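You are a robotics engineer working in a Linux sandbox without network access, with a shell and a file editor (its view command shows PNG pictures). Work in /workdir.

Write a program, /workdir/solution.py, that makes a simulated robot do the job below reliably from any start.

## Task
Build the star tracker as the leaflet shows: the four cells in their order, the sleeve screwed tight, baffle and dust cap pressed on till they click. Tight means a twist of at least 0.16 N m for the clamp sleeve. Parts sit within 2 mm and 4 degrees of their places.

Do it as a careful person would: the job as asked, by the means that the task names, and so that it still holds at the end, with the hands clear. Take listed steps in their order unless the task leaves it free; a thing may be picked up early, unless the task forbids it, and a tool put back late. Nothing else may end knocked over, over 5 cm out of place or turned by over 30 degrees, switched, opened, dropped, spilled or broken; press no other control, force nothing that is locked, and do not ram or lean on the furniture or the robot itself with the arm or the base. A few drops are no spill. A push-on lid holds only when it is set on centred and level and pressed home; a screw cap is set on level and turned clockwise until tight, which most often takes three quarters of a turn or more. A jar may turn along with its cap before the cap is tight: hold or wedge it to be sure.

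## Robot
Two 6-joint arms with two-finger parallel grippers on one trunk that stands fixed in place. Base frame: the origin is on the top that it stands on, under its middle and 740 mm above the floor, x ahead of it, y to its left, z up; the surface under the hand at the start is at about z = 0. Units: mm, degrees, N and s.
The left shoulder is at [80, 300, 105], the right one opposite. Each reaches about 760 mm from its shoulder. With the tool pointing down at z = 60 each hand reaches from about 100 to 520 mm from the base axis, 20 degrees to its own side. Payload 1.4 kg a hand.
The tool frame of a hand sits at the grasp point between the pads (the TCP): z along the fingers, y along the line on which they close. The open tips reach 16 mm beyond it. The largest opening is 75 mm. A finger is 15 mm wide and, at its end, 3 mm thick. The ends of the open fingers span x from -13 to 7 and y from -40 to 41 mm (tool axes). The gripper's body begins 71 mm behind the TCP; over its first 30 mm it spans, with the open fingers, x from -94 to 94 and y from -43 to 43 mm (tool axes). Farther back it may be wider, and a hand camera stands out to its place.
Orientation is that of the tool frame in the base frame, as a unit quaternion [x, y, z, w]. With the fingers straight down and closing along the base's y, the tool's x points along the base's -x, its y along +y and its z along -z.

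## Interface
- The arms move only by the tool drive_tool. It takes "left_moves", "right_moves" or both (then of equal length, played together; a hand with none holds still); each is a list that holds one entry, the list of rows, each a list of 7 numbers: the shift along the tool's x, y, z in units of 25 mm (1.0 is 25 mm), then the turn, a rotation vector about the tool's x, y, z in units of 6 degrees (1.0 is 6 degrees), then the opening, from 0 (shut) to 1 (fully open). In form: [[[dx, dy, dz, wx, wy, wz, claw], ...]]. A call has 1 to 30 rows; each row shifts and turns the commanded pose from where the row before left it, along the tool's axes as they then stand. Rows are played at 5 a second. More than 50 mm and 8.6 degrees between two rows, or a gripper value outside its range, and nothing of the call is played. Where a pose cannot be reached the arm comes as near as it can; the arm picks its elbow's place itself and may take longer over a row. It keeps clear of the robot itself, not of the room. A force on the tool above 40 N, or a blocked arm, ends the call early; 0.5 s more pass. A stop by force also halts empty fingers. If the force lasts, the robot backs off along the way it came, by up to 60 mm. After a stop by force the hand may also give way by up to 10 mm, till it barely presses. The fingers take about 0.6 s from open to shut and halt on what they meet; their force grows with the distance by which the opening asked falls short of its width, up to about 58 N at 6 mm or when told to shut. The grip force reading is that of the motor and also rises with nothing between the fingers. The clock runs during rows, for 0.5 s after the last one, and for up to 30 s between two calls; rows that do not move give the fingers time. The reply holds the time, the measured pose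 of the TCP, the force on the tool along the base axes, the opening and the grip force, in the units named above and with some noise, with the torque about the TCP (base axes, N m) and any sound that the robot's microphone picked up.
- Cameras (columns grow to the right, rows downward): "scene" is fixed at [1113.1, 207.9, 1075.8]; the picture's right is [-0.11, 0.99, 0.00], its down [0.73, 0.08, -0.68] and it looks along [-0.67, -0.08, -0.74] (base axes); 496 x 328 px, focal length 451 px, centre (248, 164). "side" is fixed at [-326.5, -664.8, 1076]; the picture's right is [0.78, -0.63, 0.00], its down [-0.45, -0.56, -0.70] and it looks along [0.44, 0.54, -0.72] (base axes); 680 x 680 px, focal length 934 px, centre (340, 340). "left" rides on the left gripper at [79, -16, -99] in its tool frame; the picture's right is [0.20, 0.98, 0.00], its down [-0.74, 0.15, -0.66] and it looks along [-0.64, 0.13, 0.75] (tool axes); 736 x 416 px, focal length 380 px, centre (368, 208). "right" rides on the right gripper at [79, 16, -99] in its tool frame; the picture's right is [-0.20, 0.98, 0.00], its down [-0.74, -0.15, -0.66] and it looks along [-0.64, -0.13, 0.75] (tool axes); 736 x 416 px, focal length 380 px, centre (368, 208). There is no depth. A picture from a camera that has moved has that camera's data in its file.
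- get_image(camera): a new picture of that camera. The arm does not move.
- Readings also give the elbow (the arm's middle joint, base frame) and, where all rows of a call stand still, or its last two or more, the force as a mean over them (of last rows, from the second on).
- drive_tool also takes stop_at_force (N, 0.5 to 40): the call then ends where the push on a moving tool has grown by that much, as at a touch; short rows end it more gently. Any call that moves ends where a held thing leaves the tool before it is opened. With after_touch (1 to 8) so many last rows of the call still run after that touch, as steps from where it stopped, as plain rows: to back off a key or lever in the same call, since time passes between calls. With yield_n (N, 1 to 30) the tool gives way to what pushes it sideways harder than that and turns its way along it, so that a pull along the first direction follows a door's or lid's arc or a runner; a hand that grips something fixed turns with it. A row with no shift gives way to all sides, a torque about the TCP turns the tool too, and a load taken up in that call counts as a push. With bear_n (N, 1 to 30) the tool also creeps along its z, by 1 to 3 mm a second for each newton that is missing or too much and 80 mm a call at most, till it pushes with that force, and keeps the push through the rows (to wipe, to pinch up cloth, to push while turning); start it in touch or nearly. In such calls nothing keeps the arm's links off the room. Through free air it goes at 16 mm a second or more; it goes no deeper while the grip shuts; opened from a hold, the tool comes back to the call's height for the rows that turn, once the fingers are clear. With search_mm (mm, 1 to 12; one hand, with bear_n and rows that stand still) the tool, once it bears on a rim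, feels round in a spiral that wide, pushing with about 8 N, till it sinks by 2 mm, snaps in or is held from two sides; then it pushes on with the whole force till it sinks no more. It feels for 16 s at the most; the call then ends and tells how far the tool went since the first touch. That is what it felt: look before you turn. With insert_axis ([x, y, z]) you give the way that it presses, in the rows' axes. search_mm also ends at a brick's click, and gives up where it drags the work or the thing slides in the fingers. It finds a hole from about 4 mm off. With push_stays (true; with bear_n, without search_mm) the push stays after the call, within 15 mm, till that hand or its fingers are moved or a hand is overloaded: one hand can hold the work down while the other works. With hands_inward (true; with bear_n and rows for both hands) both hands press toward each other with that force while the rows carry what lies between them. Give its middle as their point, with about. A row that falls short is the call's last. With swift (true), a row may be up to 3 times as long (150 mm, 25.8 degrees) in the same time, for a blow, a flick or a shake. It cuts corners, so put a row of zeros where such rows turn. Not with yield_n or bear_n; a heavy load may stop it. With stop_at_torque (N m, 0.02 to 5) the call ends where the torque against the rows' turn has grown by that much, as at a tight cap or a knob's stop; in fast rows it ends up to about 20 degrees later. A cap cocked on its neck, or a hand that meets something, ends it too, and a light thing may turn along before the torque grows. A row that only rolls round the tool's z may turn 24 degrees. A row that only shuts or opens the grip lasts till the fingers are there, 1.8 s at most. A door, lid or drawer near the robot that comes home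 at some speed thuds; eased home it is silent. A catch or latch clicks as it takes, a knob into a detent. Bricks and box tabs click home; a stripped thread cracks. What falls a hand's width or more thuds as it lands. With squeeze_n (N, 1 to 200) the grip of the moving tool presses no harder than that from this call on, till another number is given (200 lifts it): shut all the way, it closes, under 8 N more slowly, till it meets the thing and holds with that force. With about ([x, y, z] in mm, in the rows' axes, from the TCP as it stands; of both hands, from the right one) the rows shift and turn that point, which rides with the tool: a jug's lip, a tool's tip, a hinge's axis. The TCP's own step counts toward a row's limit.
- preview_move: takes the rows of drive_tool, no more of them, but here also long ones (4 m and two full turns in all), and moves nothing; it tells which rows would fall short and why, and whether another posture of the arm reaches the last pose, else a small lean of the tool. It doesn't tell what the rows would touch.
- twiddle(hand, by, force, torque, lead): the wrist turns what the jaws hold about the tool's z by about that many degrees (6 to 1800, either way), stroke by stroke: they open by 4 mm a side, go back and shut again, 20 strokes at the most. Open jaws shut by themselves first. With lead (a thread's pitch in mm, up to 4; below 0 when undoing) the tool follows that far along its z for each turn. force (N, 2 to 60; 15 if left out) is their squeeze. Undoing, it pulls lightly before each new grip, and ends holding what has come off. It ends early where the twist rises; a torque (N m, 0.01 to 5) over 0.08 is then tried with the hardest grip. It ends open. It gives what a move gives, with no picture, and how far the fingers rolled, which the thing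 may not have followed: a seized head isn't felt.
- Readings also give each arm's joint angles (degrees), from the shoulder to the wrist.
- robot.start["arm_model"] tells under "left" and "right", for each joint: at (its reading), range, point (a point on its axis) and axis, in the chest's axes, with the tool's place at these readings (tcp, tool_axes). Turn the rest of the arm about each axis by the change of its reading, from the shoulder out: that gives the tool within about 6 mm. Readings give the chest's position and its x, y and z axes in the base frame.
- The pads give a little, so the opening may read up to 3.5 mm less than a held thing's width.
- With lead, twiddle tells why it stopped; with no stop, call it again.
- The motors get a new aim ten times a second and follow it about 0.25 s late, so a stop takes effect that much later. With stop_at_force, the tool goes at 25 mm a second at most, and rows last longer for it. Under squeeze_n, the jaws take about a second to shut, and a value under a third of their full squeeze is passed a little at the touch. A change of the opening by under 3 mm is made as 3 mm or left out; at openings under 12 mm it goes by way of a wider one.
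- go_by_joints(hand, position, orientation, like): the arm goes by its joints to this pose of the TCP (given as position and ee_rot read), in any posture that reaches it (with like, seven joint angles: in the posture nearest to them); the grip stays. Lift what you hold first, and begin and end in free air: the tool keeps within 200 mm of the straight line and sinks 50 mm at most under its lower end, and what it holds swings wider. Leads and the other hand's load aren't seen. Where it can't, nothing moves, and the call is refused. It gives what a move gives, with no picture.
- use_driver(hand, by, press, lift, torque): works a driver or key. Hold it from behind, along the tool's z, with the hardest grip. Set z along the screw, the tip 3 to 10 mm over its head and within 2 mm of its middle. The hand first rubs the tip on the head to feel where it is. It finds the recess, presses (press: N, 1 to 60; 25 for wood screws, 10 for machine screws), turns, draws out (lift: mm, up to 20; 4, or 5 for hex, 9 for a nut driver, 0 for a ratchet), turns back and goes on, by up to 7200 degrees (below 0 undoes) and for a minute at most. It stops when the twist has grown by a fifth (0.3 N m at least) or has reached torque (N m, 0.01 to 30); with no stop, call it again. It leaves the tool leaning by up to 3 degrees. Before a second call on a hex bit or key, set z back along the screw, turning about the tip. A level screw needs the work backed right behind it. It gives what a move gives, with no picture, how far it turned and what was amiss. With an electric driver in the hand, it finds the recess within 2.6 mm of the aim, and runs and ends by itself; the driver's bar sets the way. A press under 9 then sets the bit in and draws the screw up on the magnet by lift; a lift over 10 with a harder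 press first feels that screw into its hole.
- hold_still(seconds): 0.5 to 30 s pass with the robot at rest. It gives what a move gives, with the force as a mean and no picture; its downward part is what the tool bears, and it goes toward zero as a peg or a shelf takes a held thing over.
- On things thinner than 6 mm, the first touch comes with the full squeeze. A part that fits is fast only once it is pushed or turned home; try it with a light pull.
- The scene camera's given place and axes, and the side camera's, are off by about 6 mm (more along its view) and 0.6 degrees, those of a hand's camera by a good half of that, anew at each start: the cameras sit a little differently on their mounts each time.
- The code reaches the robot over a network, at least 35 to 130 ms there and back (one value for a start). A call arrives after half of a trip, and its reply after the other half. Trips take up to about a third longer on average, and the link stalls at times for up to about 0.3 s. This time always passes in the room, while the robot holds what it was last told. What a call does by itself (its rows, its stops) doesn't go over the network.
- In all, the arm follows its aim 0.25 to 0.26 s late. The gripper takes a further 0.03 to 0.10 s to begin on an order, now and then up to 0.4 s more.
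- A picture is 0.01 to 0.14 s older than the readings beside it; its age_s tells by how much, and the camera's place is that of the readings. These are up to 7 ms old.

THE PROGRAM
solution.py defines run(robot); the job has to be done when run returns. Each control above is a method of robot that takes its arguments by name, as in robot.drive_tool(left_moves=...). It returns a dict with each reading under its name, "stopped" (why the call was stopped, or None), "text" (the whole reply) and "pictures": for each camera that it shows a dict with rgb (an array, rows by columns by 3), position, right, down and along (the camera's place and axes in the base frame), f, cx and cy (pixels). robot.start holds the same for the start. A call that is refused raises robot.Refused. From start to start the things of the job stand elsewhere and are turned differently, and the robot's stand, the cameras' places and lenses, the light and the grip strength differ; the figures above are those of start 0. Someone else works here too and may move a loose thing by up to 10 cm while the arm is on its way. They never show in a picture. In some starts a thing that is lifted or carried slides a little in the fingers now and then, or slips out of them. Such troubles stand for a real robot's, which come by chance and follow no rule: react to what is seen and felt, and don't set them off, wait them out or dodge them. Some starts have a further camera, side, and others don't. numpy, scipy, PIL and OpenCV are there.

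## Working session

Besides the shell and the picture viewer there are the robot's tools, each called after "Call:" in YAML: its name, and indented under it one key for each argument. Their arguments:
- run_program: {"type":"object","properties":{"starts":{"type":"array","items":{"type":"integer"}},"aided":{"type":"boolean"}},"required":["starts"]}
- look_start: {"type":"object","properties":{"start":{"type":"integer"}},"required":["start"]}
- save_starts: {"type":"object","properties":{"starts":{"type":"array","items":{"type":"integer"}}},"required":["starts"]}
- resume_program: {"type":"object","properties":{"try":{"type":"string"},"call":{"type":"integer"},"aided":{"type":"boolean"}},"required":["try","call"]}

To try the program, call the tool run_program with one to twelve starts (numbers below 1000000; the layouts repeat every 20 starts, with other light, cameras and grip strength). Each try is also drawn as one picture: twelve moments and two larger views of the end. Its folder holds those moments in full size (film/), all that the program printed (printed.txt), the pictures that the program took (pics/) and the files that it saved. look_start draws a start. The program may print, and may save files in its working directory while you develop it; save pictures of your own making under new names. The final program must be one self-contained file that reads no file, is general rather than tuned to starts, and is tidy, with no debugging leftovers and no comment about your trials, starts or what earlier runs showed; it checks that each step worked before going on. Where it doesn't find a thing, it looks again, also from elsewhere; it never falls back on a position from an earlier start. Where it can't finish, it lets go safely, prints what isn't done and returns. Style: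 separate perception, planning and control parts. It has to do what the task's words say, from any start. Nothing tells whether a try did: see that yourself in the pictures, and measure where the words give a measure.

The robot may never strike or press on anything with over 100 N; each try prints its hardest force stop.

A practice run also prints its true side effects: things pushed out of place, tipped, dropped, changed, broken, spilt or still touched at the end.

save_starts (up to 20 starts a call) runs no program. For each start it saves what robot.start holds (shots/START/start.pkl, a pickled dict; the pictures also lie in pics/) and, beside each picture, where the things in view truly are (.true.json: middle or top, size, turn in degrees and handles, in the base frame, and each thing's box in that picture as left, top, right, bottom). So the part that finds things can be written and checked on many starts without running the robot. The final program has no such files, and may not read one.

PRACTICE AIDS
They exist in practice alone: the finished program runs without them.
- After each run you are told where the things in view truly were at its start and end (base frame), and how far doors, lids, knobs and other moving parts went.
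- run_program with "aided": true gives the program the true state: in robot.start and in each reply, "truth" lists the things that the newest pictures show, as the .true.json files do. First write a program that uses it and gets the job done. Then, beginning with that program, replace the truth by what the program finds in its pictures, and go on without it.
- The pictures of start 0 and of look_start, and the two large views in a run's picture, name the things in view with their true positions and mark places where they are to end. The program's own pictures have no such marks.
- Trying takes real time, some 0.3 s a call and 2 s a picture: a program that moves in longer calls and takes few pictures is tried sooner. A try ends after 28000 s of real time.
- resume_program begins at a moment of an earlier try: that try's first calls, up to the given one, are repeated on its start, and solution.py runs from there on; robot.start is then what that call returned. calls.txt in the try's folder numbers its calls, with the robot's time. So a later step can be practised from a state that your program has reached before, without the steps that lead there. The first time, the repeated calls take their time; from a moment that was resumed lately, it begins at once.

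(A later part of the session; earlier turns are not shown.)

```bash
cd /workdir; cat src/p0_head.py src/p1_things.py src/p5_control.py
```

```text
"""Builds the star tracker on its jig.

The file has five parts: geometry and arm model, models of the things, perception, planning,
and control with the task on top. Lengths are in mm, angles in degrees, forces in N.
"""
from collections import namedtuple

import cv2
import numpy as np
from scipy.spatial.distance import cdist
from scipy.spatial.transform import Rotation

inv = np.linalg.inv
norm = np.linalg.norm


class Trouble(Exception):
    """A step did not work; the caller may look again and repeat it."""


# ======================================================================================
# Geometry and arm model
# ======================================================================================

UP = np.array([0.0, 0.0, 1.0])
TOOL_DOWN = np.diag([-1.0, 1.0, -1.0])


def turn(axis, degrees):
    """Rotation about the axis 0, 1 or 2; takes arrays of angles too."""
    a = np.radians(np.asarray(degrees, float))
    i, j = (axis + 1) % 3, (axis + 2) % 3
    R = np.zeros(a.shape + (3, 3))
    R[..., axis, axis] = 1
    R[..., i, i] = R[..., j, j] = np.cos(a)
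    R[..., j, i] = np.sin(a)
    R[..., i, j] = -np.sin(a)
    return R


def pose(R=np.eye(3), p=(0, 0, 0)):
    R, p = np.asarray(R, float), np.asarray(p, float)
    T = np.zeros(np.broadcast_shapes(R.shape[:-2], p.shape[:-1]) + (4, 4))
    T[..., :3, :3], T[..., :3, 3], T[..., 3, 3] = R, p, 1
    return T


def apply(T, points):
    return points @ T[:3, :3].T + T[:3, 3]


def shifted(T, by):
    return pose(T[..., :3, :3], T[..., :3, 3] + by)


def from_twist(x):
    """Pose from a shift and a rotation vector."""
    return pose(Rotation.from_rotvec(np.array(x[3:], float), degrees=True).as_matrix(), x[:3])


def to_twist(T):
    turned = Rotation.from_matrix(T[..., :3, :3]).as_rotvec(degrees=True)
    return np.concatenate([T[..., :3, 3], turned], -1)


def between(A, B, step=10.0):
    """Poses along the straight line from A to B, without A."""
    x = to_twist(inv(A) @ B)
    n = int(max(1, np.ceil(norm(x[:3]) / step), np.ceil(norm(x[3:]) * 3 / step)))
    return np.array([A @ from_twist(x * i / n) for i in range(1, n + 1)])


def tool_pose(p, heading, tilt=0.0):
    """Fingers down, closing level; a positive tilt points them toward the heading."""
    return pose(turn(2, heading) @ turn(1, -np.asarray(tilt, float)) @ TOOL_DOWN, p)


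def bearing(v):
    return np.degrees(np.arctan2(v[..., 1], v[..., 0]))


def angle_between(a, b):
    return np.degrees(np.arctan2(norm(np.cross(a, b)), np.dot(a, b)))


def upright_turn(axis, to=UP):
    """The least rotation that brings the axis onto `to`."""
    w = np.cross(axis, to)
    return from_twist(np.r_[0, 0, 0, w / max(norm(w), 1e-9) * angle_between(axis, to)])[:3, :3]


class Kinematics:
    """One arm. Its joints are: bearing, shoulder, elbow, wrist pitch, wrist yaw and roll."""

    LIMITS = np.array([[-145, 145], [-88, 118], [2, 175], [-88, 88], [-88, 88], [-118, 118]], float)

    def __init__(self, model, chest):
        point = np.array(model["point"]) + chest
        at = model["at"]
        self.foot = np.r_[point[0, :2], 0.0]
        self.shoulder = np.array([norm(point[1, :2] - point[0, :2]), 0, point[1, 2]])
        self.upper = norm(point[3] - point[1])
        fore = point[4] - point[3]
        self.fore = norm(fore)
        self.fore_bend = angle_between(fore, UP) - at[1] - at[3]
        yaw_axis = np.array(model["axis"][5])
        self.wrist = norm(np.cross(point[4] - point[5], yaw_axis))
        centre = point[5] + yaw_axis * (yaw_axis @ (point[4] - point[5]))
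        self.hand = np.array(model["tool_axes"]) @ (np.array(model["tcp"]) + chest - centre) * [1, 0, 1]

    def chain(self, q):
        """The places of shoulder, elbow, pitch joint and yaw joint, and the tool's pose."""
        q = np.asarray(q, float)
        plane = turn(2, q[..., 0])
        pitch = q[..., 1] + q[..., 2] + q[..., 3]
        places = [self.foot + plane @ self.shoulder]
        for length, lean in ((self.upper, q[..., 1]),
                             (self.fore, q[..., 1] + q[..., 2] + self.fore_bend),
                             (self.wrist, pitch)):
            places.append(places[-1] + length * (plane @ turn(1, lean))[..., 2])
        R = plane @ turn(1, pitch - 180) @ turn(0, q[..., 4]) @ TOOL_DOWN @ turn(2, q[..., 5])
        return places, pose(R, places[-1] + R @ self.hand)

    def forward(self, q):
        return self.chain(q)[1]

    def inverse(self, T):
        """Joints for tool poses, whatever their limits; NaN where out of reach."""
        centre = T[..., :3, 3] - T[..., :3, :3] @ self.hand - self.foot
        azimuth = bearing(centre)
        R = turn(2, -azimuth) @ T[..., :3, :3]
        yaw = np.degrees(np.arcsin(np.clip(R[..., 1, 2], -1, 1)))
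        pitch = np.degrees(np.arctan2(R[..., 0, 2], R[..., 2, 2])) % 360
        rest = np.swapaxes(turn(1, pitch - 180) @ turn(0, yaw) @ TOOL_DOWN, -1, -2) @ R
        out = norm(centre[..., :2], axis=-1) - self.shoulder[0] - self.wrist * np.sin(np.radians(pitch))
        high = centre[..., 2] - self.shoulder[2] - self.wrist * np.cos(np.radians(pitch))
        with np.errstate(invalid="ignore"):
            bend = np.arccos((out ** 2 + high ** 2 - self.upper ** 2 - self.fore ** 2)
                             / (2 * self.upper * self.fore))
        lean = np.degrees(np.arctan2(out, high) - np.arctan2(self.fore * np.sin(bend),
                                                             self.upper + self.fore * np.cos(bend)))
        elbow = np.degrees(bend) - self.fore_bend
        return np.stack([azimuth, lean, elbow, pitch - lean - elbow, yaw, bearing(rest[..., 0])], -1)

    def jacobian(self, q):
        """Shift (mm) and turn (degrees) of the tool in the base frame for a degree of each joint."""
        T, moved = self.forward(q), self.forward(q + 0.01 * np.eye(6))
        return to_twist(pose(moved[:, :3, :3] @ T[:3, :3].T, moved[:, :3, 3] - T[:3, 3])).T / 0.01

    def margin(self, q):
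        """Degrees left to the nearest end of a joint; very low where out of reach."""
        left = np.minimum(q - self.LIMITS[:, 0], self.LIMITS[:, 1] - q).min(-1)
        return np.nan_to_num(left, nan=-999.0)
from p0_head import *  # build: drop


# ======================================================================================
# Models of the things
# ======================================================================================

RED, GREEN, BLUE, GOLD, BLACK, MID, WHITE = (1 << i for i in range(7))
DARK, LIGHT, GREY, ANY = BLACK | MID, MID | WHITE, BLACK | MID | WHITE, 127


class Shape:
    """Solids with their colours, and the edges that a camera sees of them.

    tubes: (inner radius, outer radius, foot, top, colour) round the z axis
    boxes: (low corner, high corner, colour)
    rings: (radius, z);  walls: (radius, foot, top);  lines: (end, end)
    """

    SPACING = 2.5

    def __init__(self, tubes=(), rings=(), walls=(), boxes=(), lines=()):
        self.tubes, self.rings, self.walls = list(tubes), list(rings), list(walls)
        self.boxes, self.lines = list(boxes), list(lines)
        edges = [self._ring(*ring) for ring in self.rings] + [self._line(*ends, 2.0) for ends in self.lines]
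        self.fixed_edges = np.vstack(edges + [np.zeros((0, 6))])
        ends = [[s * r, s * r, z] for _, r, foot, top, _ in self.tubes for s, z in ((-1, foot), (1, top))]
        ends = np.array(ends + [end for box in self.boxes for end in box[:2]], float)
        self.middle = (ends.min(0) + ends.max(0)) / 2
        self.span = norm(np.ptp(ends, axis=0)) / 2

    def _ring(self, radius, z):
        t = np.linspace(0, 2 * np.pi, int(2 * np.pi * radius / self.SPACING), endpoint=False)
        return np.c_[radius * np.cos(t), radius * np.sin(t), 0 * t + z, -np.sin(t), np.cos(t), 0 * t]

    def _line(self, a, b, sparse=1.0):
        a, along = np.array(a, float), np.subtract(b, a)
        n = int(max(2, norm(along) / self.SPACING / sparse))
        return np.c_[a + np.outer(np.arange(1, n + 1) / (n + 1), along), np.tile(along / norm(along), (n, 1))]

    def topped(self, other, z):
        """This shape with a round one set on its axis at the height z."""
        return Shape(self.tubes + [(ri, ro, a + z, b + z, c) for ri, ro, a, b, c in other.tubes],
                     self.rings + [(r, h + z) for r, h in other.rings],
                     self.walls + [(r, a + z, b + z) for r, a, b in other.walls], self.boxes, self.lines)

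    def edges(self, eye):
        """Points on the edges and their tangents, hidden ones included."""
        edges = [self.fixed_edges]
        for radius, foot, top in self.walls:
            half = np.arccos(min(1.0, radius / norm(eye[:2])))
            for side in (-half, half):
                x, y = radius * turn(2, bearing(eye) + np.degrees(side))[:2, 0]
                edges.append(self._line((x, y, foot), (x, y, top)))
        edges = np.vstack(edges)
        return edges[:, :3], edges[:, 3:]

    def cast(self, eye, rays, skin=0.25):
        """How far each ray runs till it meets a solid, and the colours there; grazed faces mirror the room."""
        rays = np.where(np.abs(rays) < 1e-9, 1e-9, rays)
        a, b = (rays[:, :2] ** 2).sum(1), rays[:, :2] @ eye[:2]

        def within(radius):
            half = np.sqrt(np.maximum(b * b - a * (eye[:2] @ eye[:2] - radius ** 2), 0))
            return (-b - half) / a, (-b + half) / a, half / radius

        spans = []
        for inner, outer, foot, top, colour in self.tubes:
            planes = (np.array([[foot + skin], [top - skin]]) - eye[2]) / rays[:, 2]
            enter, leave, steepness = within(outer - skin)
            steepness = np.where(enter > planes.min(0), steepness, np.abs(rays[:, 2]))
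            enter, leave = np.maximum(enter, planes.min(0)), np.minimum(leave, planes.max(0))
            if inner:
                bore = within(inner + skin)
                enter = np.where((enter > bore[0]) & (enter < bore[1]), bore[1], enter)
            spans.append((enter, leave, np.where(steepness < 0.3, colour | MID, colour)))
        for low, high, colour in self.boxes:
            planes = np.array([np.add(low, skin) - eye, np.subtract(high, skin) - eye])[:, None] / rays
            spans.append((planes.min(0).max(1), planes.max(0).min(1), colour))
        distance, colours = np.full(len(rays), np.inf), 0
        for enter, leave, colour in spans:
            nearer = (enter > 0) & (enter < leave) & (enter < distance)
            distance, colours = np.where(nearer, enter, distance), np.where(nearer, colour, colours)
        return distance, colours.astype(np.uint8)


def rectangle(x0, x1, y, z):
    corners = [(x0, -y, z), (x1, -y, z), (x1, y, z), (x0, y, z)]
    return [(corners[i - 1], corners[i]) for i in range(4)]


PLATE = (-60.2, -70.2, 0.5), (60.2, 70.2, 6.5)
HOUSING = (-36.2, -36.2, 0), (36.2, 36.2, 45)
CLAMPS = (-13, -52, 0), (13, 52, 21)
JIG = Shape(tubes=[(16.4, 24, 51.5, 62, GREY), (15.4, 21, 48, 60.6, GREY), (0, 16, 48, 56, ANY)],
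            rings=[(23.9, 62), (16.4, 62), (15.4, 60.6), (24, 51.5)],
            walls=[(24, 51.5, 62)],
            boxes=[(*PLATE, DARK), (*HOUSING, GOLD | DARK), (*CLAMPS, GREY),
                   ((-33.1, -33.1, 0), (33.1, 33.1, 48.1), GOLD | DARK),
                   ((-57.8, -50.3, 6), (-46.6, 50.3, 7.8), GREY), ((-36.4, -22, 14), (-35, 22, 38), GREY)],
            lines=rectangle(-60.2, 60.2, 70.2, 6.5) + rectangle(-60.2, 60.2, 70.2, 0.5)
            + rectangle(-57.8, -46.6, 50.3, 7.8) + rectangle(-36.2, 36.2, 36.2, 45)
            + rectangle(-33.1, 33.1, 33.1, 48.1) + rectangle(-7.1, 7.1, 7.1, 56))

MAST = Shape(tubes=[(0, 55, 0, 45, ANY), (0, 42, 0, 130, ANY), (0, 20, 0, 700, ANY)])

# The leaflet's board, from the middle of its foot edge; spots of its print: across, up the slope, colour.
LEAFLET_LEAN, LEAFLET_WIDTH, LEAFLET_SLOPE = 32, 420, 315
LEAFLET_PRINT = ([(-101 + 8 * a, 49 + 8 * b, RED) for a in (-1, 1) for b in (-1, 1)]
                 + [(-101 + 18 * a, 49 + 18 * b, GOLD) for a in (-1, 1) for b in (-1, 1)]
                 + [(-101 + 33 * a, 49 + 26 * b, DARK) for a in (-1, 1) for b in (-1, 1)]
                 + [(102, 51, DARK), (103, 33, GOLD), (102, 85, RED), (152, 149, GREEN), (-152, 145, RED),
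                    (53, 240, RED), (-50, 238, BLUE), (150, 235, GOLD)]
                 + [(across, 50, WHITE) for across in (-170, -40, 0, 40, 170)])


class Part:
    """A round part; its frame sits in the middle of its foot.

    seat: height of its foot in the finished tracker;  rim: height that the foot must clear on the way there
    proud: how much higher it rests until it is screwed or pressed home
    clue: colours, their height and their least half width, by which it is spotted
    bands: where the fingers may take it: lowest height of their tips, height of the grip, range of angles to the axis
    """

    def __init__(self, name, shape, seat, rim, proud, clue, bands, widths):
        self.name, self.shape, self.seat, self.rim, self.proud = name, shape, seat, rim, proud
        self.clue, self.bands, self.widths = clue, bands, widths
        self.radius = max(tube[1] for tube in shape.tubes)
        self.height = 2 * shape.middle[2]

    def fits(self, gap):
        """Whether fingers shut to this gap may have it between them."""
        return any(-5 < gap - width < 3 for width in self.widths)

    def centre(self, T):
        return apply(T, self.shape.middle)

    def settled(self, T):
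        """The nearest pose in which it stands or lies on the table."""
        tilt = 90 * round(angle_between(T[:3, 2], UP) / 90)
        return self.resting(self.centre(T) * [1, 1, 0], tilt, bearing(T[:3, 2]) * (tilt == 90))

    def resting(self, place, tilt=0.0, heading=0.0):
        """Its pose with the middle over `place`, tilted toward the heading, touching the height of `place`."""
        R = turn(2, heading) @ turn(1, tilt)
        lowest = min(z * R[2, 2] - r * abs(R[2, 0]) for _, r, *ends, _ in self.shape.tubes for z in ends)
        return pose(R, np.r_[(place - R @ self.shape.middle)[:2], place[2] - lowest])


def cell(name, height, seat, colour, window, clue):
    """A ring with a spigot under it and a chamfered bore; `window` is the radius of what shows on the bore's floor."""
    floor = height - 5.35
    shape = Shape(tubes=[(16.4, 22.5, 5.2, height, colour), (15.3, 17, 5.2, height - 1.3, colour | DARK),
                         (12.5, 15, 0, 6, colour), (0, 16, 5.5, floor, DARK if colour == LIGHT else ANY)],
                  rings=[(22.5, height), (22.5, 5.2), (16.4, height), (15.3, height - 1.3), (15, floor),
                         (window, floor), (15, 0.5)],
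                  walls=[(22.5, 5.2, height)])
    return Part(name, shape, seat, seat + 5, 0, clue, [(7.5, (height + 8) / 2, 0, 180)], [45])


# In the leaflet's order.
CELLS = [cell("filter cell", 17, 57, RED, 12.5, (RED, 13, 2.5)),
         cell("thick lens cell", 25, 69, BLUE, 12.5, (BLUE, 18, 2.5)),
         cell("aperture cell", 16, 89, LIGHT, 4.9, (DARK, 11, 3.5)),
         cell("thin lens cell", 20, 100, GREEN, 12.5, (GREEN, 15, 2.5))]
SLEEVE = Part("clamp sleeve",
              Shape(tubes=[(25.4, 27.9, 0, 71, DARK), (24.2, 26, 1.3, 70, DARK), (14, 26, 67.5, 71, DARK),
                           (20.4, 24, 70, 79, GREY), (19.2, 21, 70, 77.7, GREY)],
                    rings=[(27.8, 0), (25.4, 0), (24.2, 1.3), (27.9, 71), (24, 71), (14, 71), (24, 79),
                           (20.4, 79), (19.2, 77.7)],
                    walls=[(27.8, 0, 42), (28.2, 43, 66), (24, 71, 79)]),
              53, 120, 3, (DARK, 28, 9), [(8, 26, 20, 90), (12, 40, 40, 180), (12, 54, 0, 60)], [56.5])
BAFFLE = Part("light baffle",
              Shape(tubes=[(26.5, 29, 16.2, 56, LIGHT), (26.2, 27.2, 17, 55.6, BLACK), (0, 27, 16.5, 18, DARK),
                           (16, 24, 7.1, 17, LIGHT), (16, 19, 0, 8, LIGHT)],
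                    rings=[(29, 56), (26.5, 56), (29, 16.2), (24, 7.1)],
                    walls=[(29, 16, 56)]),
              125, 132, 4, (BLACK, 54, 5), [(18, 35, 0, 180)], [58])
CAP = Part("dust cap",
           Shape(tubes=[(0, 25.5, 0.7, 7, RED | DARK), (0, 29, 6, 9, RED), (0, 14, 8, 22.1, RED | GREY),
                        (0, 13, 8, 23, RED | DARK)],
                 rings=[(25.5, 0.7), (29, 6), (29, 9), (14, 22.1), (13, 23)],
                 walls=[(14, 10, 22)]),
           175, 181, 4, (RED, 13, 4), [(12, 17, 0, 45), (0, 8, 90, 180)], [28, 58])
PARTS = CELLS + [SLEEVE, BAFFLE, CAP]
SHAPES = {p.name: p.shape for p in PARTS}  # build: drop
from p4_plan import *  # build: drop


# ======================================================================================
# Control
# ======================================================================================

class Link:
    """The robot, with its latest readings and the number of catches that it has heard take and not pop out again."""

    def __init__(self, robot):
        self.robot, self.readings, self.clicks = robot, robot.start, 0

    def call(self, control, **arguments):
        try:
            reply = getattr(self.robot, control)(**arguments)
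        except self.robot.Refused as refusal:
            raise Trouble(str(refusal))
        if "left_position" in reply:
            self.readings = reply
        heard = str(reply.get("heard"))
        self.clicks += ("snap" in heard or "click" in heard) - ("pop" in heard)
        return reply

    def tool(self, side):
        return pose(Rotation.from_quat(self.readings[side + "_ee_rot"]).as_matrix(), self.readings[side + "_position"])

    def mount(self, side):
        """The camera's nominal pose on the tool; to be asked before the first move."""
        picture = self.robot.start["pictures"][side]
        axes = Rotation.from_matrix(np.array([picture[k] for k in ("right", "down", "along")]).T)
        return inv(self.tool(side)) @ pose(axes.as_matrix(), picture["position"])


class Arm:
    """Moves one arm. Its joints stick: each stops short of its command by a lag that is learnt as it goes."""

    PLAY = np.array([0.12, 0.03, 0.03, 0.04, 0.12, 0.05])
    LAGS = {1: np.array([0.5, 1.0, 1.05, 1.4, 1.15, 0.9]), -1: -np.array([0.5, 1.35, 1.2, 1.4, 1.15, 0.75])}
    STIFFNESS = np.array([80, 80, 80, 10, 10, 10.0])

    def __init__(self, link, side, calibration):
        self.link, self.side, self.calibration = link, side, calibration
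        self.kinematics = calibration.kinematics[side]
        self.command = self.came_from = self.motors
        self.opening = OPEN
        self.lags, self.ways = dict(self.LAGS), np.zeros(6)

    def reading(self, name):
        return self.link.readings[f"{self.side}_{name}"]

    @property
    def motors(self):
        """The joints' readings, made finer by the reading of the tool's pose."""
        mirror = 1 if self.side == "left" else -1
        q = (np.delete(self.reading("joint angles"), 2) - [0, 0, 0, 0, 90, 0]) * [-mirror, 1, 1, 1, mirror, -mirror]
        system = np.vstack([self.kinematics.jacobian(q), 1.5 * np.eye(6)])
        miss = offset(self.link.tool(self.side), self.kinematics.forward(q))
        return q + np.linalg.lstsq(system, np.r_[miss, np.zeros(6)], rcond=None)[0]

    @property
    def q(self):
        """The joints stay behind their motors by the play of the gears."""
        motors = self.motors
        return np.clip(self.came_from, motors - self.PLAY, motors + self.PLAY)

    @property
    def tool(self):
        return self.calibration.tool(self.side, self.q)

    @property
    def gap(self):
        return self.reading("finger_gap")

    def send(self, commands, **options):
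        """Plays joint commands as rows."""
        commands = np.clip(commands, Kinematics.LIMITS[:, 0], Kinematics.LIMITS[:, 1])
        if np.isnan(commands).any():
            raise Trouble("a pose is out of reach")
        rows, self.came_from = [], self.q
        for command in commands:
            for count in range(1, 200):
                poses = self.kinematics.forward(np.linspace(self.command, command, count + 1))
                steps = to_twist(inv(poses[:-1]) @ poses[1:])
                if norm(steps[:, :3], axis=1).max() < 40 and norm(steps[:, 3:], axis=1).max() < 8:
                    break
            rows += np.c_[steps[:, :3] / 25, steps[:, 3:] / 6, np.full(count, self.opening / OPEN)].tolist()
            self.command = command
        for first in range(0, len(rows), 30):
            reply = self.link.call("drive_tool", **{self.side + "_moves": [rows[first:first + 30]]}, **options)
            if reply["stopped"] or "out of reach" in reply["text"]:
                print("STOP", reply["stopped"], [l for l in reply["text"].split("\n") if "out of reach" in l])  # debug
                self.take_over(reset=not reply["stopped"])
                raise Trouble(reply["stopped"] or "a pose is out of reach")

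    def take_over(self, reset):
        """Goes on from where the arm stands."""
        self.command, self.ways = self.motors, np.zeros(6)
        if reset:
            T = self.kinematics.forward(self.command)
            self.link.call("go_by_joints", hand=self.side, position=T[:3, 3].tolist(),
                           orientation=Rotation.from_matrix(T[:3, :3]).as_quat().tolist())

    def lag(self, ways, otherwise):
        return np.select([ways > 0, ways < 0], [self.lags[1], self.lags[-1]], otherwise)

    def note(self, before, ways, learn):
        self.ways, self.came_from = np.where(ways != 0, ways, self.ways), before
        q = self.q
        for way, usual in self.LAGS.items():
            seen = np.clip(self.command - q, usual - 1, usual + 1)
            moving = learn & (ways == way) & ((q - before) * way > 0.2)
            self.lags[way] = self.lags[way] + 0.6 * moving * (seen - self.lags[way])

    def follow(self, waypoints, free=True):
        """Goes through joint waypoints and comes to rest; `free` tells that it touches nothing."""
        if np.isnan(waypoints).any():
            raise Trouble("a pose is out of reach")
        at = before = self.q
        lag, ways, commands = self.command - at, np.zeros(6), []
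        for q in waypoints:
            moving = np.abs(q - at) > 0.2
            before = np.where(moving & (np.sign(q - at) != ways), at, before)
            ways, at = np.where(moving, np.sign(q - at), ways), np.where(moving, q, at)
            commands.append(at + self.lag(ways, lag))
        self.send(commands + commands[-1:] * 2)
        self.note(before, ways, free)

    def line(self, goal, step=10.0, free=True):
        self.follow(self.calibration.joints(self.side, between(self.tool, goal, step)), free)

    def line_within_reach(self, goal):
        """Goes along the line toward the goal as far as the joints allow."""
        waypoints = self.calibration.joints(self.side, between(self.tool, goal))
        reachable = np.cumprod(self.kinematics.margin(waypoints) > 0).sum()
        if reachable:
            self.follow(waypoints[:reachable])

    def nudge(self, step, free):
        before, ways = self.q, np.sign(step)
        lag = self.command - before
        turning = (ways != 0) & (ways != self.ways)
        self.send([self.command + step + 0.9 * turning * (self.lag(ways, lag) - lag)] * 3)
        self.note(before, ways, free)

    def trim(self, goal, point, tolerances, tries, free=True):
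        """Brings a point of the tool to where the goal pose has it, with as few joints as will do.

        tolerances: sideways, height, tilt and heading
        """
        weights = 1 / np.array(tolerances, float)[[0, 0, 1, 2, 2, 3]]
        for _ in range(tries):
            miss = offset(goal @ pose(p=point), self.tool @ pose(p=point)) * weights
            if max(norm(miss[:2]), abs(miss[2]), norm(miss[3:5]), abs(miss[5])) < 1:
                break
            J = weights[:, None] * (carried(self.tool[:3, :3] @ point) @ self.kinematics.jacobian(self.q))
            options = []
            for chosen in (np.arange(1, 64)[:, None] >> np.arange(6) & 1).astype(bool):
                step = np.zeros(6)
                step[chosen] = np.linalg.lstsq(J[:, chosen], miss, rcond=None)[0]
                scatter = np.where(np.sign(step) == self.ways, 0.08, 0.16) * chosen * norm(J, axis=0)
                options.append((norm(miss - J @ step) ** 2 + norm(scatter) ** 2, step))
            self.nudge(min(options, key=lambda option: option[0])[1], free)

    def open(self, opening=OPEN):
        if abs(self.opening - opening) > 1 or abs(self.gap - opening) > 3:
            self.opening = opening
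            self.send([self.command] * 3)

    def shut(self, squeeze):
        self.opening = 0.0
        self.send([self.command], squeeze_n=squeeze)
        self.send([self.command] * 2)

    def push_down(self, command, force):
        """Leans on what is under the hand, from the command that just touches it."""
        torques = self.kinematics.jacobian(self.q)[2] * -force * np.degrees(1e-3)
        self.send([command + np.degrees(torques / self.STIFFNESS)] * 3)
```

```bash
cd /workdir; cat src/p3_scene.py
```

```text
from p2_view import *  # build: drop


class Calibration:
    """A Kalman filter over the arms' errors and the jig's place.

    For each arm it holds six joint offsets, a small step of the hand and one of the foot (which does not turn);
    then x, y and turn of the jig.
    """

    ARM = {"left": slice(0, 17), "right": slice(17, 34)}
    JIG = slice(34, 37)
    SCATTER = np.r_[0.7, 0.7, 0.7, 2.2, 2, 2.2, 0.8, 0.8, 0.8, 0.4, 0.4, 0.4, 7, 4, 3, 0.4, 0.4]

    def __init__(self, kinematics, hands):
        self.kinematics, self.hands = kinematics, hands
        usual = np.r_[np.zeros(16), -0.8]
        self.state = np.r_[usual, usual, 0, 0, 0]
        self.covariance = np.diag(np.r_[self.SCATTER, self.SCATTER, 40, 40, 15] ** 2)

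    def offsets(self, side, q):
        """What the joints' readings lack; the arm sags the more the farther it reaches."""
        leans = np.cumsum(q[..., 1:4], -1) + [0, self.kinematics[side].fore_bend, 0]
        upper, fore, hand = np.moveaxis(np.sin(np.radians(leans)), -1, 0)
        sag = np.stack([0 * hand, 0.3 * upper + 2.2 * fore - 1.8, 0 * hand, 0.7 * hand, 0 * hand, 0 * hand], -1)
        return self.state[self.ARM[side]][:6] + sag

    def hand_step(self, side):
        return from_twist(self.state[self.ARM[side]][6:12])

    def foot_step(self, side):
        foot = pose(p=self.kinematics[side].foot)
        return foot @ from_twist(np.r_[self.state[self.ARM[side]][12:], 0]) @ inv(foot)

    def foot(self, side):
        return apply(self.foot_step(side), self.kinematics[side].foot)

    def chain(self, side, q):
        """The true places of the arm's joints, and the tool's true pose."""
        places, T = self.kinematics[side].chain(q + self.offsets(side, q))
        step = self.foot_step(side)
        return [apply(step, place) for place in places], step @ T @ self.hand_step(side)

    def tool(self, side, q):
        return self.chain(side, q)[1]

    def joints(self, side, T):
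        q = self.kinematics[side].inverse(inv(self.foot_step(side)) @ T @ inv(self.hand_step(side)))
        return q - self.offsets(side, q - self.offsets(side, q))

    def camera(self, side, q):
        return self.tool(side, q) @ self.hands[side].mount

    def jig(self):
        x, y, yaw = self.state[self.JIG]
        return pose(turn(2, yaw), (x, y, 0))

    def effect(self, side, q, point, of_jig):
        """How errors of the state displace a thing at this point, as the hand's camera sees it."""
        tool, A = self.tool(side, q), np.zeros((6, len(self.state)))
        at_tool = np.c_[self.kinematics[side].jacobian(q), np.kron(np.eye(2), tool[:3, :3])]
        A[:, self.ARM[side]] = -np.c_[carried(point - tool[:3, 3]) @ at_tool, carried(point - self.foot(side))[:, :5]]
        A[[0, 1, 5], self.JIG] = np.eye(3) * of_jig
        return A

    def doubt(self, side, q, point, of_jig=False):
        """Covariance of that displacement."""
        A, lever = self.effect(side, q, point, of_jig), carried(point - self.camera(side, q)[:3, 3])
        return A @ self.covariance @ A.T + lever @ spread([0.55] * 3 + [0.13] * 3) @ lever.T

    def learn(self, side, q, match, of_jig=False):
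        gain = self.covariance @ self.effect(side, q, match.expected[:3, 3], of_jig).T @ match.prior
        self.state += gain @ offset(match.pose, match.expected)
        self.covariance -= gain @ (inv(match.prior) - inv(match.prior + match.information / 2)) @ gain.T

    def reopen(self, side):
        """Doubts all that was learnt of this arm."""
        self.covariance[self.ARM[side], self.ARM[side]] += np.diag(self.SCATTER ** 2)

    def drift(self, side):
        """The offsets change a little with posture and load."""
        joints = np.arange(len(self.state))[self.ARM[side]][:6]
        self.covariance[joints, joints] += 0.03 ** 2


class Sighting:
    """Where a camera saw a thing; the place follows later corrections of that camera."""

    def __init__(self, calibration, side, q, T, on_table=False):
        self.calibration, self.side, self.q, self.on_table = calibration, side, q, on_table
        self.relative = inv(calibration.camera(side, q)) @ T

    @property
    def pose(self):
        return self.calibration.camera(self.side, self.q) @ self.relative


class Glance:
    """A picture from a hand's camera, with the joints' readings of that moment."""

    def __init__(self, calibration, side, picture, q, gap):
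        self.calibration, self.side, self.q = calibration, side, q
        self.view = View(picture, calibration.camera(side, q))
        hand = calibration.hands[side]
        self.view.hide([apply(self.tool, solid) for solid in hand.solids(gap)], hand.white)

    @property
    def tool(self):
        return self.calibration.tool(self.side, self.q)

    def refresh(self):
        self.view.camera = self.calibration.camera(self.side, self.q)

    def match(self, shape, guesses, reach, own, others, of_jig=False):
        """The best fit from these guesses; `own(T)` tells how far the thing may be from a guess."""
        doubt = self.calibration.doubt(self.side, self.q, guesses[0][:3, 3], of_jig)
        reach = min(45.0, reach + 2.5 * np.sqrt(np.linalg.eigvalsh(doubt[:3, :3])[-1]))
        slid = sorted(((*self.view.slide(shape, T, reach, others), T) for T in guesses), key=lambda s: -s[1])
        starts = [(start, T) for start, score, T in slid[:4] if score > 0.25]
        starts += [(T, T) for T in guesses if len(guesses) == 1 and reach < 8]
        matches = [self.view.fit(shape, start, T, own(T) + self.calibration.doubt(self.side, self.q, T[:3, 3], of_jig),
                                 others) for start, T in starts]
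        if not matches:
            return None
        best = self.view.polish(max(matches, key=lambda m: m.merit), shape, others)
        best.rests = own is on_table
        return best

    def keep(self, match, learn, of_jig=False):
        sighting = Sighting(self.calibration, self.side, self.q, match.pose, match.rests)
        if learn and match.surprise < 5:
            self.calibration.learn(self.side, self.q, match, of_jig)
            self.refresh()
        return sighting


def fixed(T):
    """How the jig may differ from the pose T."""
    return spread([0.1] * 6)


def on_table(T):
    """The same for a part that rests on the table."""
    return spread([25, 25, 0.2, 0.2, 0.2, 0.2 if abs(T[2, 2]) > 0.9 else 12])


def on_seat(T):
    """The same for a part that rests in its seat."""
    return spread([0.7, 0.7, 2, 1.5, 1.5, 0.1])


def anyhow(T):
    """The same for a part that may lean on something."""
    return spread([20, 20, 5, 0, 0, 0]) + spread([0, 0, 0, 10, 10, 0.1], T[:3, :3])


def believable(match, in_sight=0.45, quality=0.45):
    return (match is not None and match.in_sight > in_sight and match.colour_share > 0.75
            and match.quality > quality)


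def clarity(match):
    """By how many edge points a match is better than a chance one."""
    return match.points * (match.edge_share * match.colour_share - 0.48) if match else -np.inf


def likelier(plain, odd):
    """Of two matches the plain one, unless the odd one is clearly better."""
    return plain if believable(plain) and (not believable(odd) or plain.merit > odd.merit - 0.08) else odd


class Scene:
    """What is known of the table: jig, leaflet, the loose parts, those in a hand and those built in."""

    def __init__(self, calibration):
        self.calibration = calibration
        self.jig = None
        self.leaflet = None
        self.loose = {}
        self.last_place = {}
        self.lead = dict.fromkeys(PARTS, 0)
        self.handled = set()
        self.held = {}
        self.taken_as = self.slid_to = None
        self.built = []

    def stack(self):
        shape = JIG
        for part in self.built:
            shape = shape.topped(part.shape, part.seat)
        return shape

    def place(self, part):
        """A loose part's pose; one that rests on the table is set exactly on it."""
        sighting = self.loose[part]
        return part.settled(sighting.pose) if sighting.on_table else sighting.pose

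    def missing(self):
        known = [*self.loose, *self.built, *(part for part, _ in self.held.values())]
        return [part for part in PARTS if part not in known]

    def over_stack(self, point):
        return norm((point - self.calibration.jig()[:3, 3])[:2]) < 25 and point[2] > 45

    def seat(self, part):
        return self.jig.pose @ pose(p=(0, 0, part.seat + part.proud / 2))

    def sits(self, part, proud):
        """Whether a loose part was seen to sit square on the stack, at most that much above its seat."""
        if part not in self.loose:
            return False
        T = inv(self.jig.pose) @ self.loose[part].pose
        if self.over_stack(self.loose[part].pose[:3, 3]): print("   sits", part.name, part.centre(T) - part.shape.middle - [0, 0, part.seat], round(angle_between(T[:3, 2], UP), 1))  # debug
        miss = part.centre(T) - part.shape.middle - UP * part.seat
        return norm(miss[:2]) < 3.5 and -7 < miss[2] < proud + 2.2 and angle_between(T[:3, 2], UP) < 4.5

    def whereabouts(self, part):
        return part.centre(self.loose[part].pose) if part in self.loose else self.last_place.get(part)

    def lose(self, part):
        self.last_place[part] = part.centre(self.loose.pop(part).pose)

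    def pick_up(self, side, part, tool):
        """The fingers centre the part and set its axis square to the line on which they close."""
        T = inv(tool) @ self.loose.pop(part).pose
        R = upright_turn(T[:3, 2], T[:3, 2] * [1, 0, 1]) @ T[:3, :3]
        self.taken_as = self.slid_to = pose(R, part.centre(T) * [1, 0, 1] - R @ part.shape.middle)
        self.held[side] = part, self.taken_as
        self.handled.add(part)

    def holder(self, part):
        return next((side for side, (held, _) in self.held.items() if held is part), None)

    def slide(self, side):
        """How far the pads have slid over the held part since it was taken."""
        return norm(apply(inv(self.held[side][1]), Hand.PAD) - apply(inv(self.taken_as), Hand.PAD))

    def put_down(self, side, q):
        part, grip = self.held.pop(side)
        self.loose[part] = Sighting(self.calibration, side, q, self.calibration.tool(side, q) @ grip)

    def drop(self, side, q):
        part, _ = self.held.pop(side)
        self.last_place[part] = self.calibration.tool(side, q)[:3, 3] * [1, 1, 0] + 15 * UP

    def build_in(self, part):
        self.loose.pop(part, None)
        self.built.append(part)

    def around(self, glance, but=None):
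        """The things near the picture that may hide others."""
        things = [(part.shape, self.place(part)) for part in self.loose if part is not but] + [(MAST, np.eye(4))]
        if self.jig and but is not JIG:
            things.append((self.stack(), self.calibration.jig()))
        part, grip = self.held.get(glance.side, (but, None))
        if part is not but:
            things.append((part.shape, glance.tool @ grip))
        return [(shape, T) for shape, T in things if glance.view.shows(apply(T, shape.middle), shape.span)]

    def vacant(self, part, point):
        """Whether a missing part may be here."""
        taken = [(other.centre(self.place(other)), 28) for other in self.loose] + [(np.zeros(3), 70)]
        taken += [(self.calibration.foot(side), 70) for side in self.calibration.ARM]
        taken += [(self.calibration.jig()[:3, 3], 62)] * (part not in self.handled)
        return (0 < point[0] < 560 and abs(point[1]) < 600
                and all(norm((point - place)[:2]) > room for place, room in taken))

    def find_jig(self, glances):
        best = 0.5
        for glance in glances:
            for point in glance.view.patches(GOLD, 35, 4):
                guesses = [pose(turn(2, yaw), point * [1, 1, 0]) for yaw in (-20, -10, 0, 10, 20)]
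                match = glance.match(JIG, guesses, 20, lambda T: spread([30, 30, 0.1, 0.1, 0.1, 10]), [])
                if believable(match, 0.6) and match.quality * match.in_sight ** 0.5 > best:
                    best, first = match.quality * match.in_sight ** 0.5, glance
                    self.calibration.state[Calibration.JIG] = *match.pose[:2, 3], bearing(match.pose[:3, 0])
        return best > 0.5 and self.see_jig(first)

    def match_jig(self, glance, reach=0):
        T, shape = self.calibration.jig(), self.stack()
        glance.refresh()
        if any(glance.view.shows(apply(T, k * shape.middle), 20) for k in (0.5, 1, 2)):
            return glance.match(shape, [T], reach, fixed, self.around(glance, JIG), True)

    def see_jig(self, glance):
        """Corrects the calibration by the jig; a clear sight of it overrules what was learnt before."""
        match = self.match_jig(glance)
        if match and match.points > 80 and (clarity(match) < 0 or match.surprise > 4.5):
            wide = self.match_jig(glance, 18)
            print("   jig?", match, wide)  # debug
            if clarity(wide) > 25 and wide.surprise > 4.5:
                self.calibration.reopen(glance.side)
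                match = self.match_jig(glance)
        if match: print("   jig", match)  # debug
        if not believable(match, 0.0, 0.3) or match.edge_share < 0.33 + 10 / match.points or match.surprise > 6:
            return False
        self.jig = glance.keep(match, match.edge_share > 0.5, True)
        return True

    def see_loose(self, glance, part):
        """Looks for a known part where it was, and forgets it if that place is in sight and empty."""
        T, view, others = self.place(part), glance.view, self.around(glance, part)
        distance = norm(part.centre(T) - view.camera[:3, 3])
        if not view.shows(part.centre(T)) or distance > 420:
            return False
        points, _, whole = view.usable_outline(part.shape, T, others)
        if len(points) < 0.55 * len(view.outline(part.shape, T)[0]):
            return False
        if self.over_stack(T[:3, 3]):
            match = glance.match(part.shape, [self.seat(part)], 3, on_seat, others)
        else:
            match = glance.match(part.shape, [part.settled(T)], 8, on_table, others)
        if not self.loose[part].on_table or not believable(match):
            match = likelier(match, glance.match(part.shape, [T], 8, anyhow, others))
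            print("   loose", part.name, match, match and match.rests)  # debug
        if believable(match):
            match = self.right_way_round(glance, part, match, others)
            self.loose[part] = glance.keep(match, match.rests)
        elif distance < 330:
            print("   lost", part.name, match)  # debug
            self.lose(part)
        return believable(match)

    def right_way_round(self, glance, part, match, others):
        """A lying part looks much the same end for end; the pictures vote until one way has a clear lead."""
        if abs(match.pose[2, 2]) > 0.5 or self.lead[part] > 0.8:
            return match
        turned = part.resting(part.centre(match.pose) * [1, 1, 0], 90, bearing(-match.pose[:3, 2]))
        rival = glance.match(part.shape, [turned], 10, on_table, others)
        self.lead[part] += match.merit - (rival.merit if rival else 0)
        print("   ends", part.name, match, rival, round(self.lead[part], 2))  # debug
        if self.lead[part] < 0:
            match, self.lead[part] = rival, -self.lead[part]
        return match

    def doubtful(self, part):
        """Whether the part is missing, or lies so that its ends have not been told apart."""
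        return part not in self.loose or abs(self.loose[part].pose[2, 2]) < 0.5 and self.lead[part] < 0.2

    def see_held(self, glance):
        """Finds how the part sits in the fingers, where it may have slid."""
        part, grip = self.held[glance.side]
        view, tool, others = glance.view, glance.tool, self.around(glance, part)

        def fitted(start, expected, sigmas):
            lever = carried(tool[:3, :3] @ (expected[:3, 3] - Hand.PAD))
            covariance = lever @ spread(sigmas, tool[:3, :3]) @ lever.T
            return view.polish(view.fit(part.shape, start, tool @ expected, covariance, others), part.shape, others)

        match = fitted(tool @ grip, self.slid_to, [1.5, 0.7, 1.5, 1, 1.5, 1])
        print("   held", match)  # debug
        if match.quality < 0.5 or match.surprise > 3.5:
            guesses = tool @ pose(turn(1, [0, -12, 12, -25, 25]), Hand.PAD) @ shifted(grip, -Hand.PAD)
            starts = [view.slide(part.shape, T, 14, others)[0] for T in guesses]
            slid = max((fitted(T, inv(tool) @ T, [5, 1, 5, 2, 8, 2]) for T in starts), key=lambda m: m.quality)
            print("   slid?", slid)  # debug
            if slid.quality > match.quality + 0.05:
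                match, self.slid_to = slid, inv(tool) @ slid.pose
        if believable(match, 0.3):
            self.held[glance.side] = part, inv(tool) @ match.pose
        return believable(match, 0.3)

    def search(self, glance, part):
        """The best match for a part anywhere in the picture."""
        others, matches = self.around(glance), []
        if part in self.handled and glance.view.shows(part.centre(self.seat(part))):
            matches.append(glance.match(part.shape, [self.seat(part)], 3, on_seat, others))
        for point in glance.view.patches(*part.clue):
            if not self.vacant(part, point):
                continue
            lying = [(90, heading) for heading in range(0, 360, 20)]
            ways = [(0, 0), (180, 0)] + lying if part in self.handled else lying if part is SLEEVE else [(0, 0)]
            guesses = [part.resting(point * [1, 1, 0], *way) for way in ways]
            match = glance.match(part.shape, guesses, 25 if len(ways) > 1 else 15, on_table, others)
            if part in self.handled:
                match = likelier(match, glance.match(part.shape, guesses, 25, anyhow, others))
            matches.append(match)
        matches = [m for m in matches if believable(m) and self.vacant(part, part.centre(m.pose))]
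        return max(matches, key=lambda m: m.merit, default=None)

    def find_missing(self, glances):
        for glance in glances:
            glance.refresh()
        found = []
        for part in self.missing():
            for glance in glances:
                if match := self.search(glance, part):
                    found.append((match, glance, part))
                    if match.quality > 0.68 and match.in_sight > 0.85:
                        break
        for match, glance, part in sorted(found, key=lambda f: -f[0].quality * min(1, f[0].in_sight / 0.85)):
            if part not in self.loose and self.vacant(part, part.centre(match.pose)):
                self.lead[part] = 0
                match = self.right_way_round(glance, part, match, self.around(glance))
                self.loose[part] = glance.keep(match, False)
                print("   found", part.name, to_twist(match.pose), match)  # debug

    def find_leaflet(self, glances):
        """Tries places of the board until its print matches the pictures."""
        across, slope, colours = np.array(LEAFLET_PRINT).T
        spots = np.c_[0 * across, across, slope] @ turn(1, LEAFLET_LEAN).T
        x, y, yaw = (v.ravel() for v in np.meshgrid(np.arange(380, 680, 7), np.arange(-420, 421, 7),
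                                                    np.arange(-24, 25, 4)))
        boards, score = pose(turn(2, yaw), np.c_[x, y, 0 * x]), 0
        points = np.einsum("nij,kj->nki", boards[:, :3, :3], spots) + boards[:, None, :3, 3]
        for glance in glances:
            glance.refresh()
            kinds = glance.view.at(glance.view.kinds, glance.view.project(points))
            score += np.where(kinds & colours, np.where(colours < BLACK, 1.0, 0.2), -0.5 * (kinds > 0)).sum(1)
        if score.max() > 6:
            self.leaflet = boards[score.argmax()]

    def take_in(self, glance):
        """Brings all up to date with a picture, and returns the things that it shows."""
        seen = [self.held[glance.side][0]] if glance.side in self.held and self.see_held(glance) else []
        seen += [JIG] * self.see_jig(glance)
        seen += [part for part in list(self.loose) if self.see_loose(glance, part)]
        missing = self.missing()
        self.find_missing([glance])
        return seen + [part for part in missing if part in self.loose]

    def take_in_all(self, glances):
        if self.jig or self.find_jig(glances):
            for glance in sorted(glances, key=lambda glance: -clarity(self.match_jig(glance, 10))):
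                self.see_jig(glance)
            self.find_missing(glances)
            for glance in glances:
                glance.refresh()
                for part in list(self.loose):
                    self.see_loose(glance, part)
            self.find_missing(glances)
            self.find_leaflet(glances)
```

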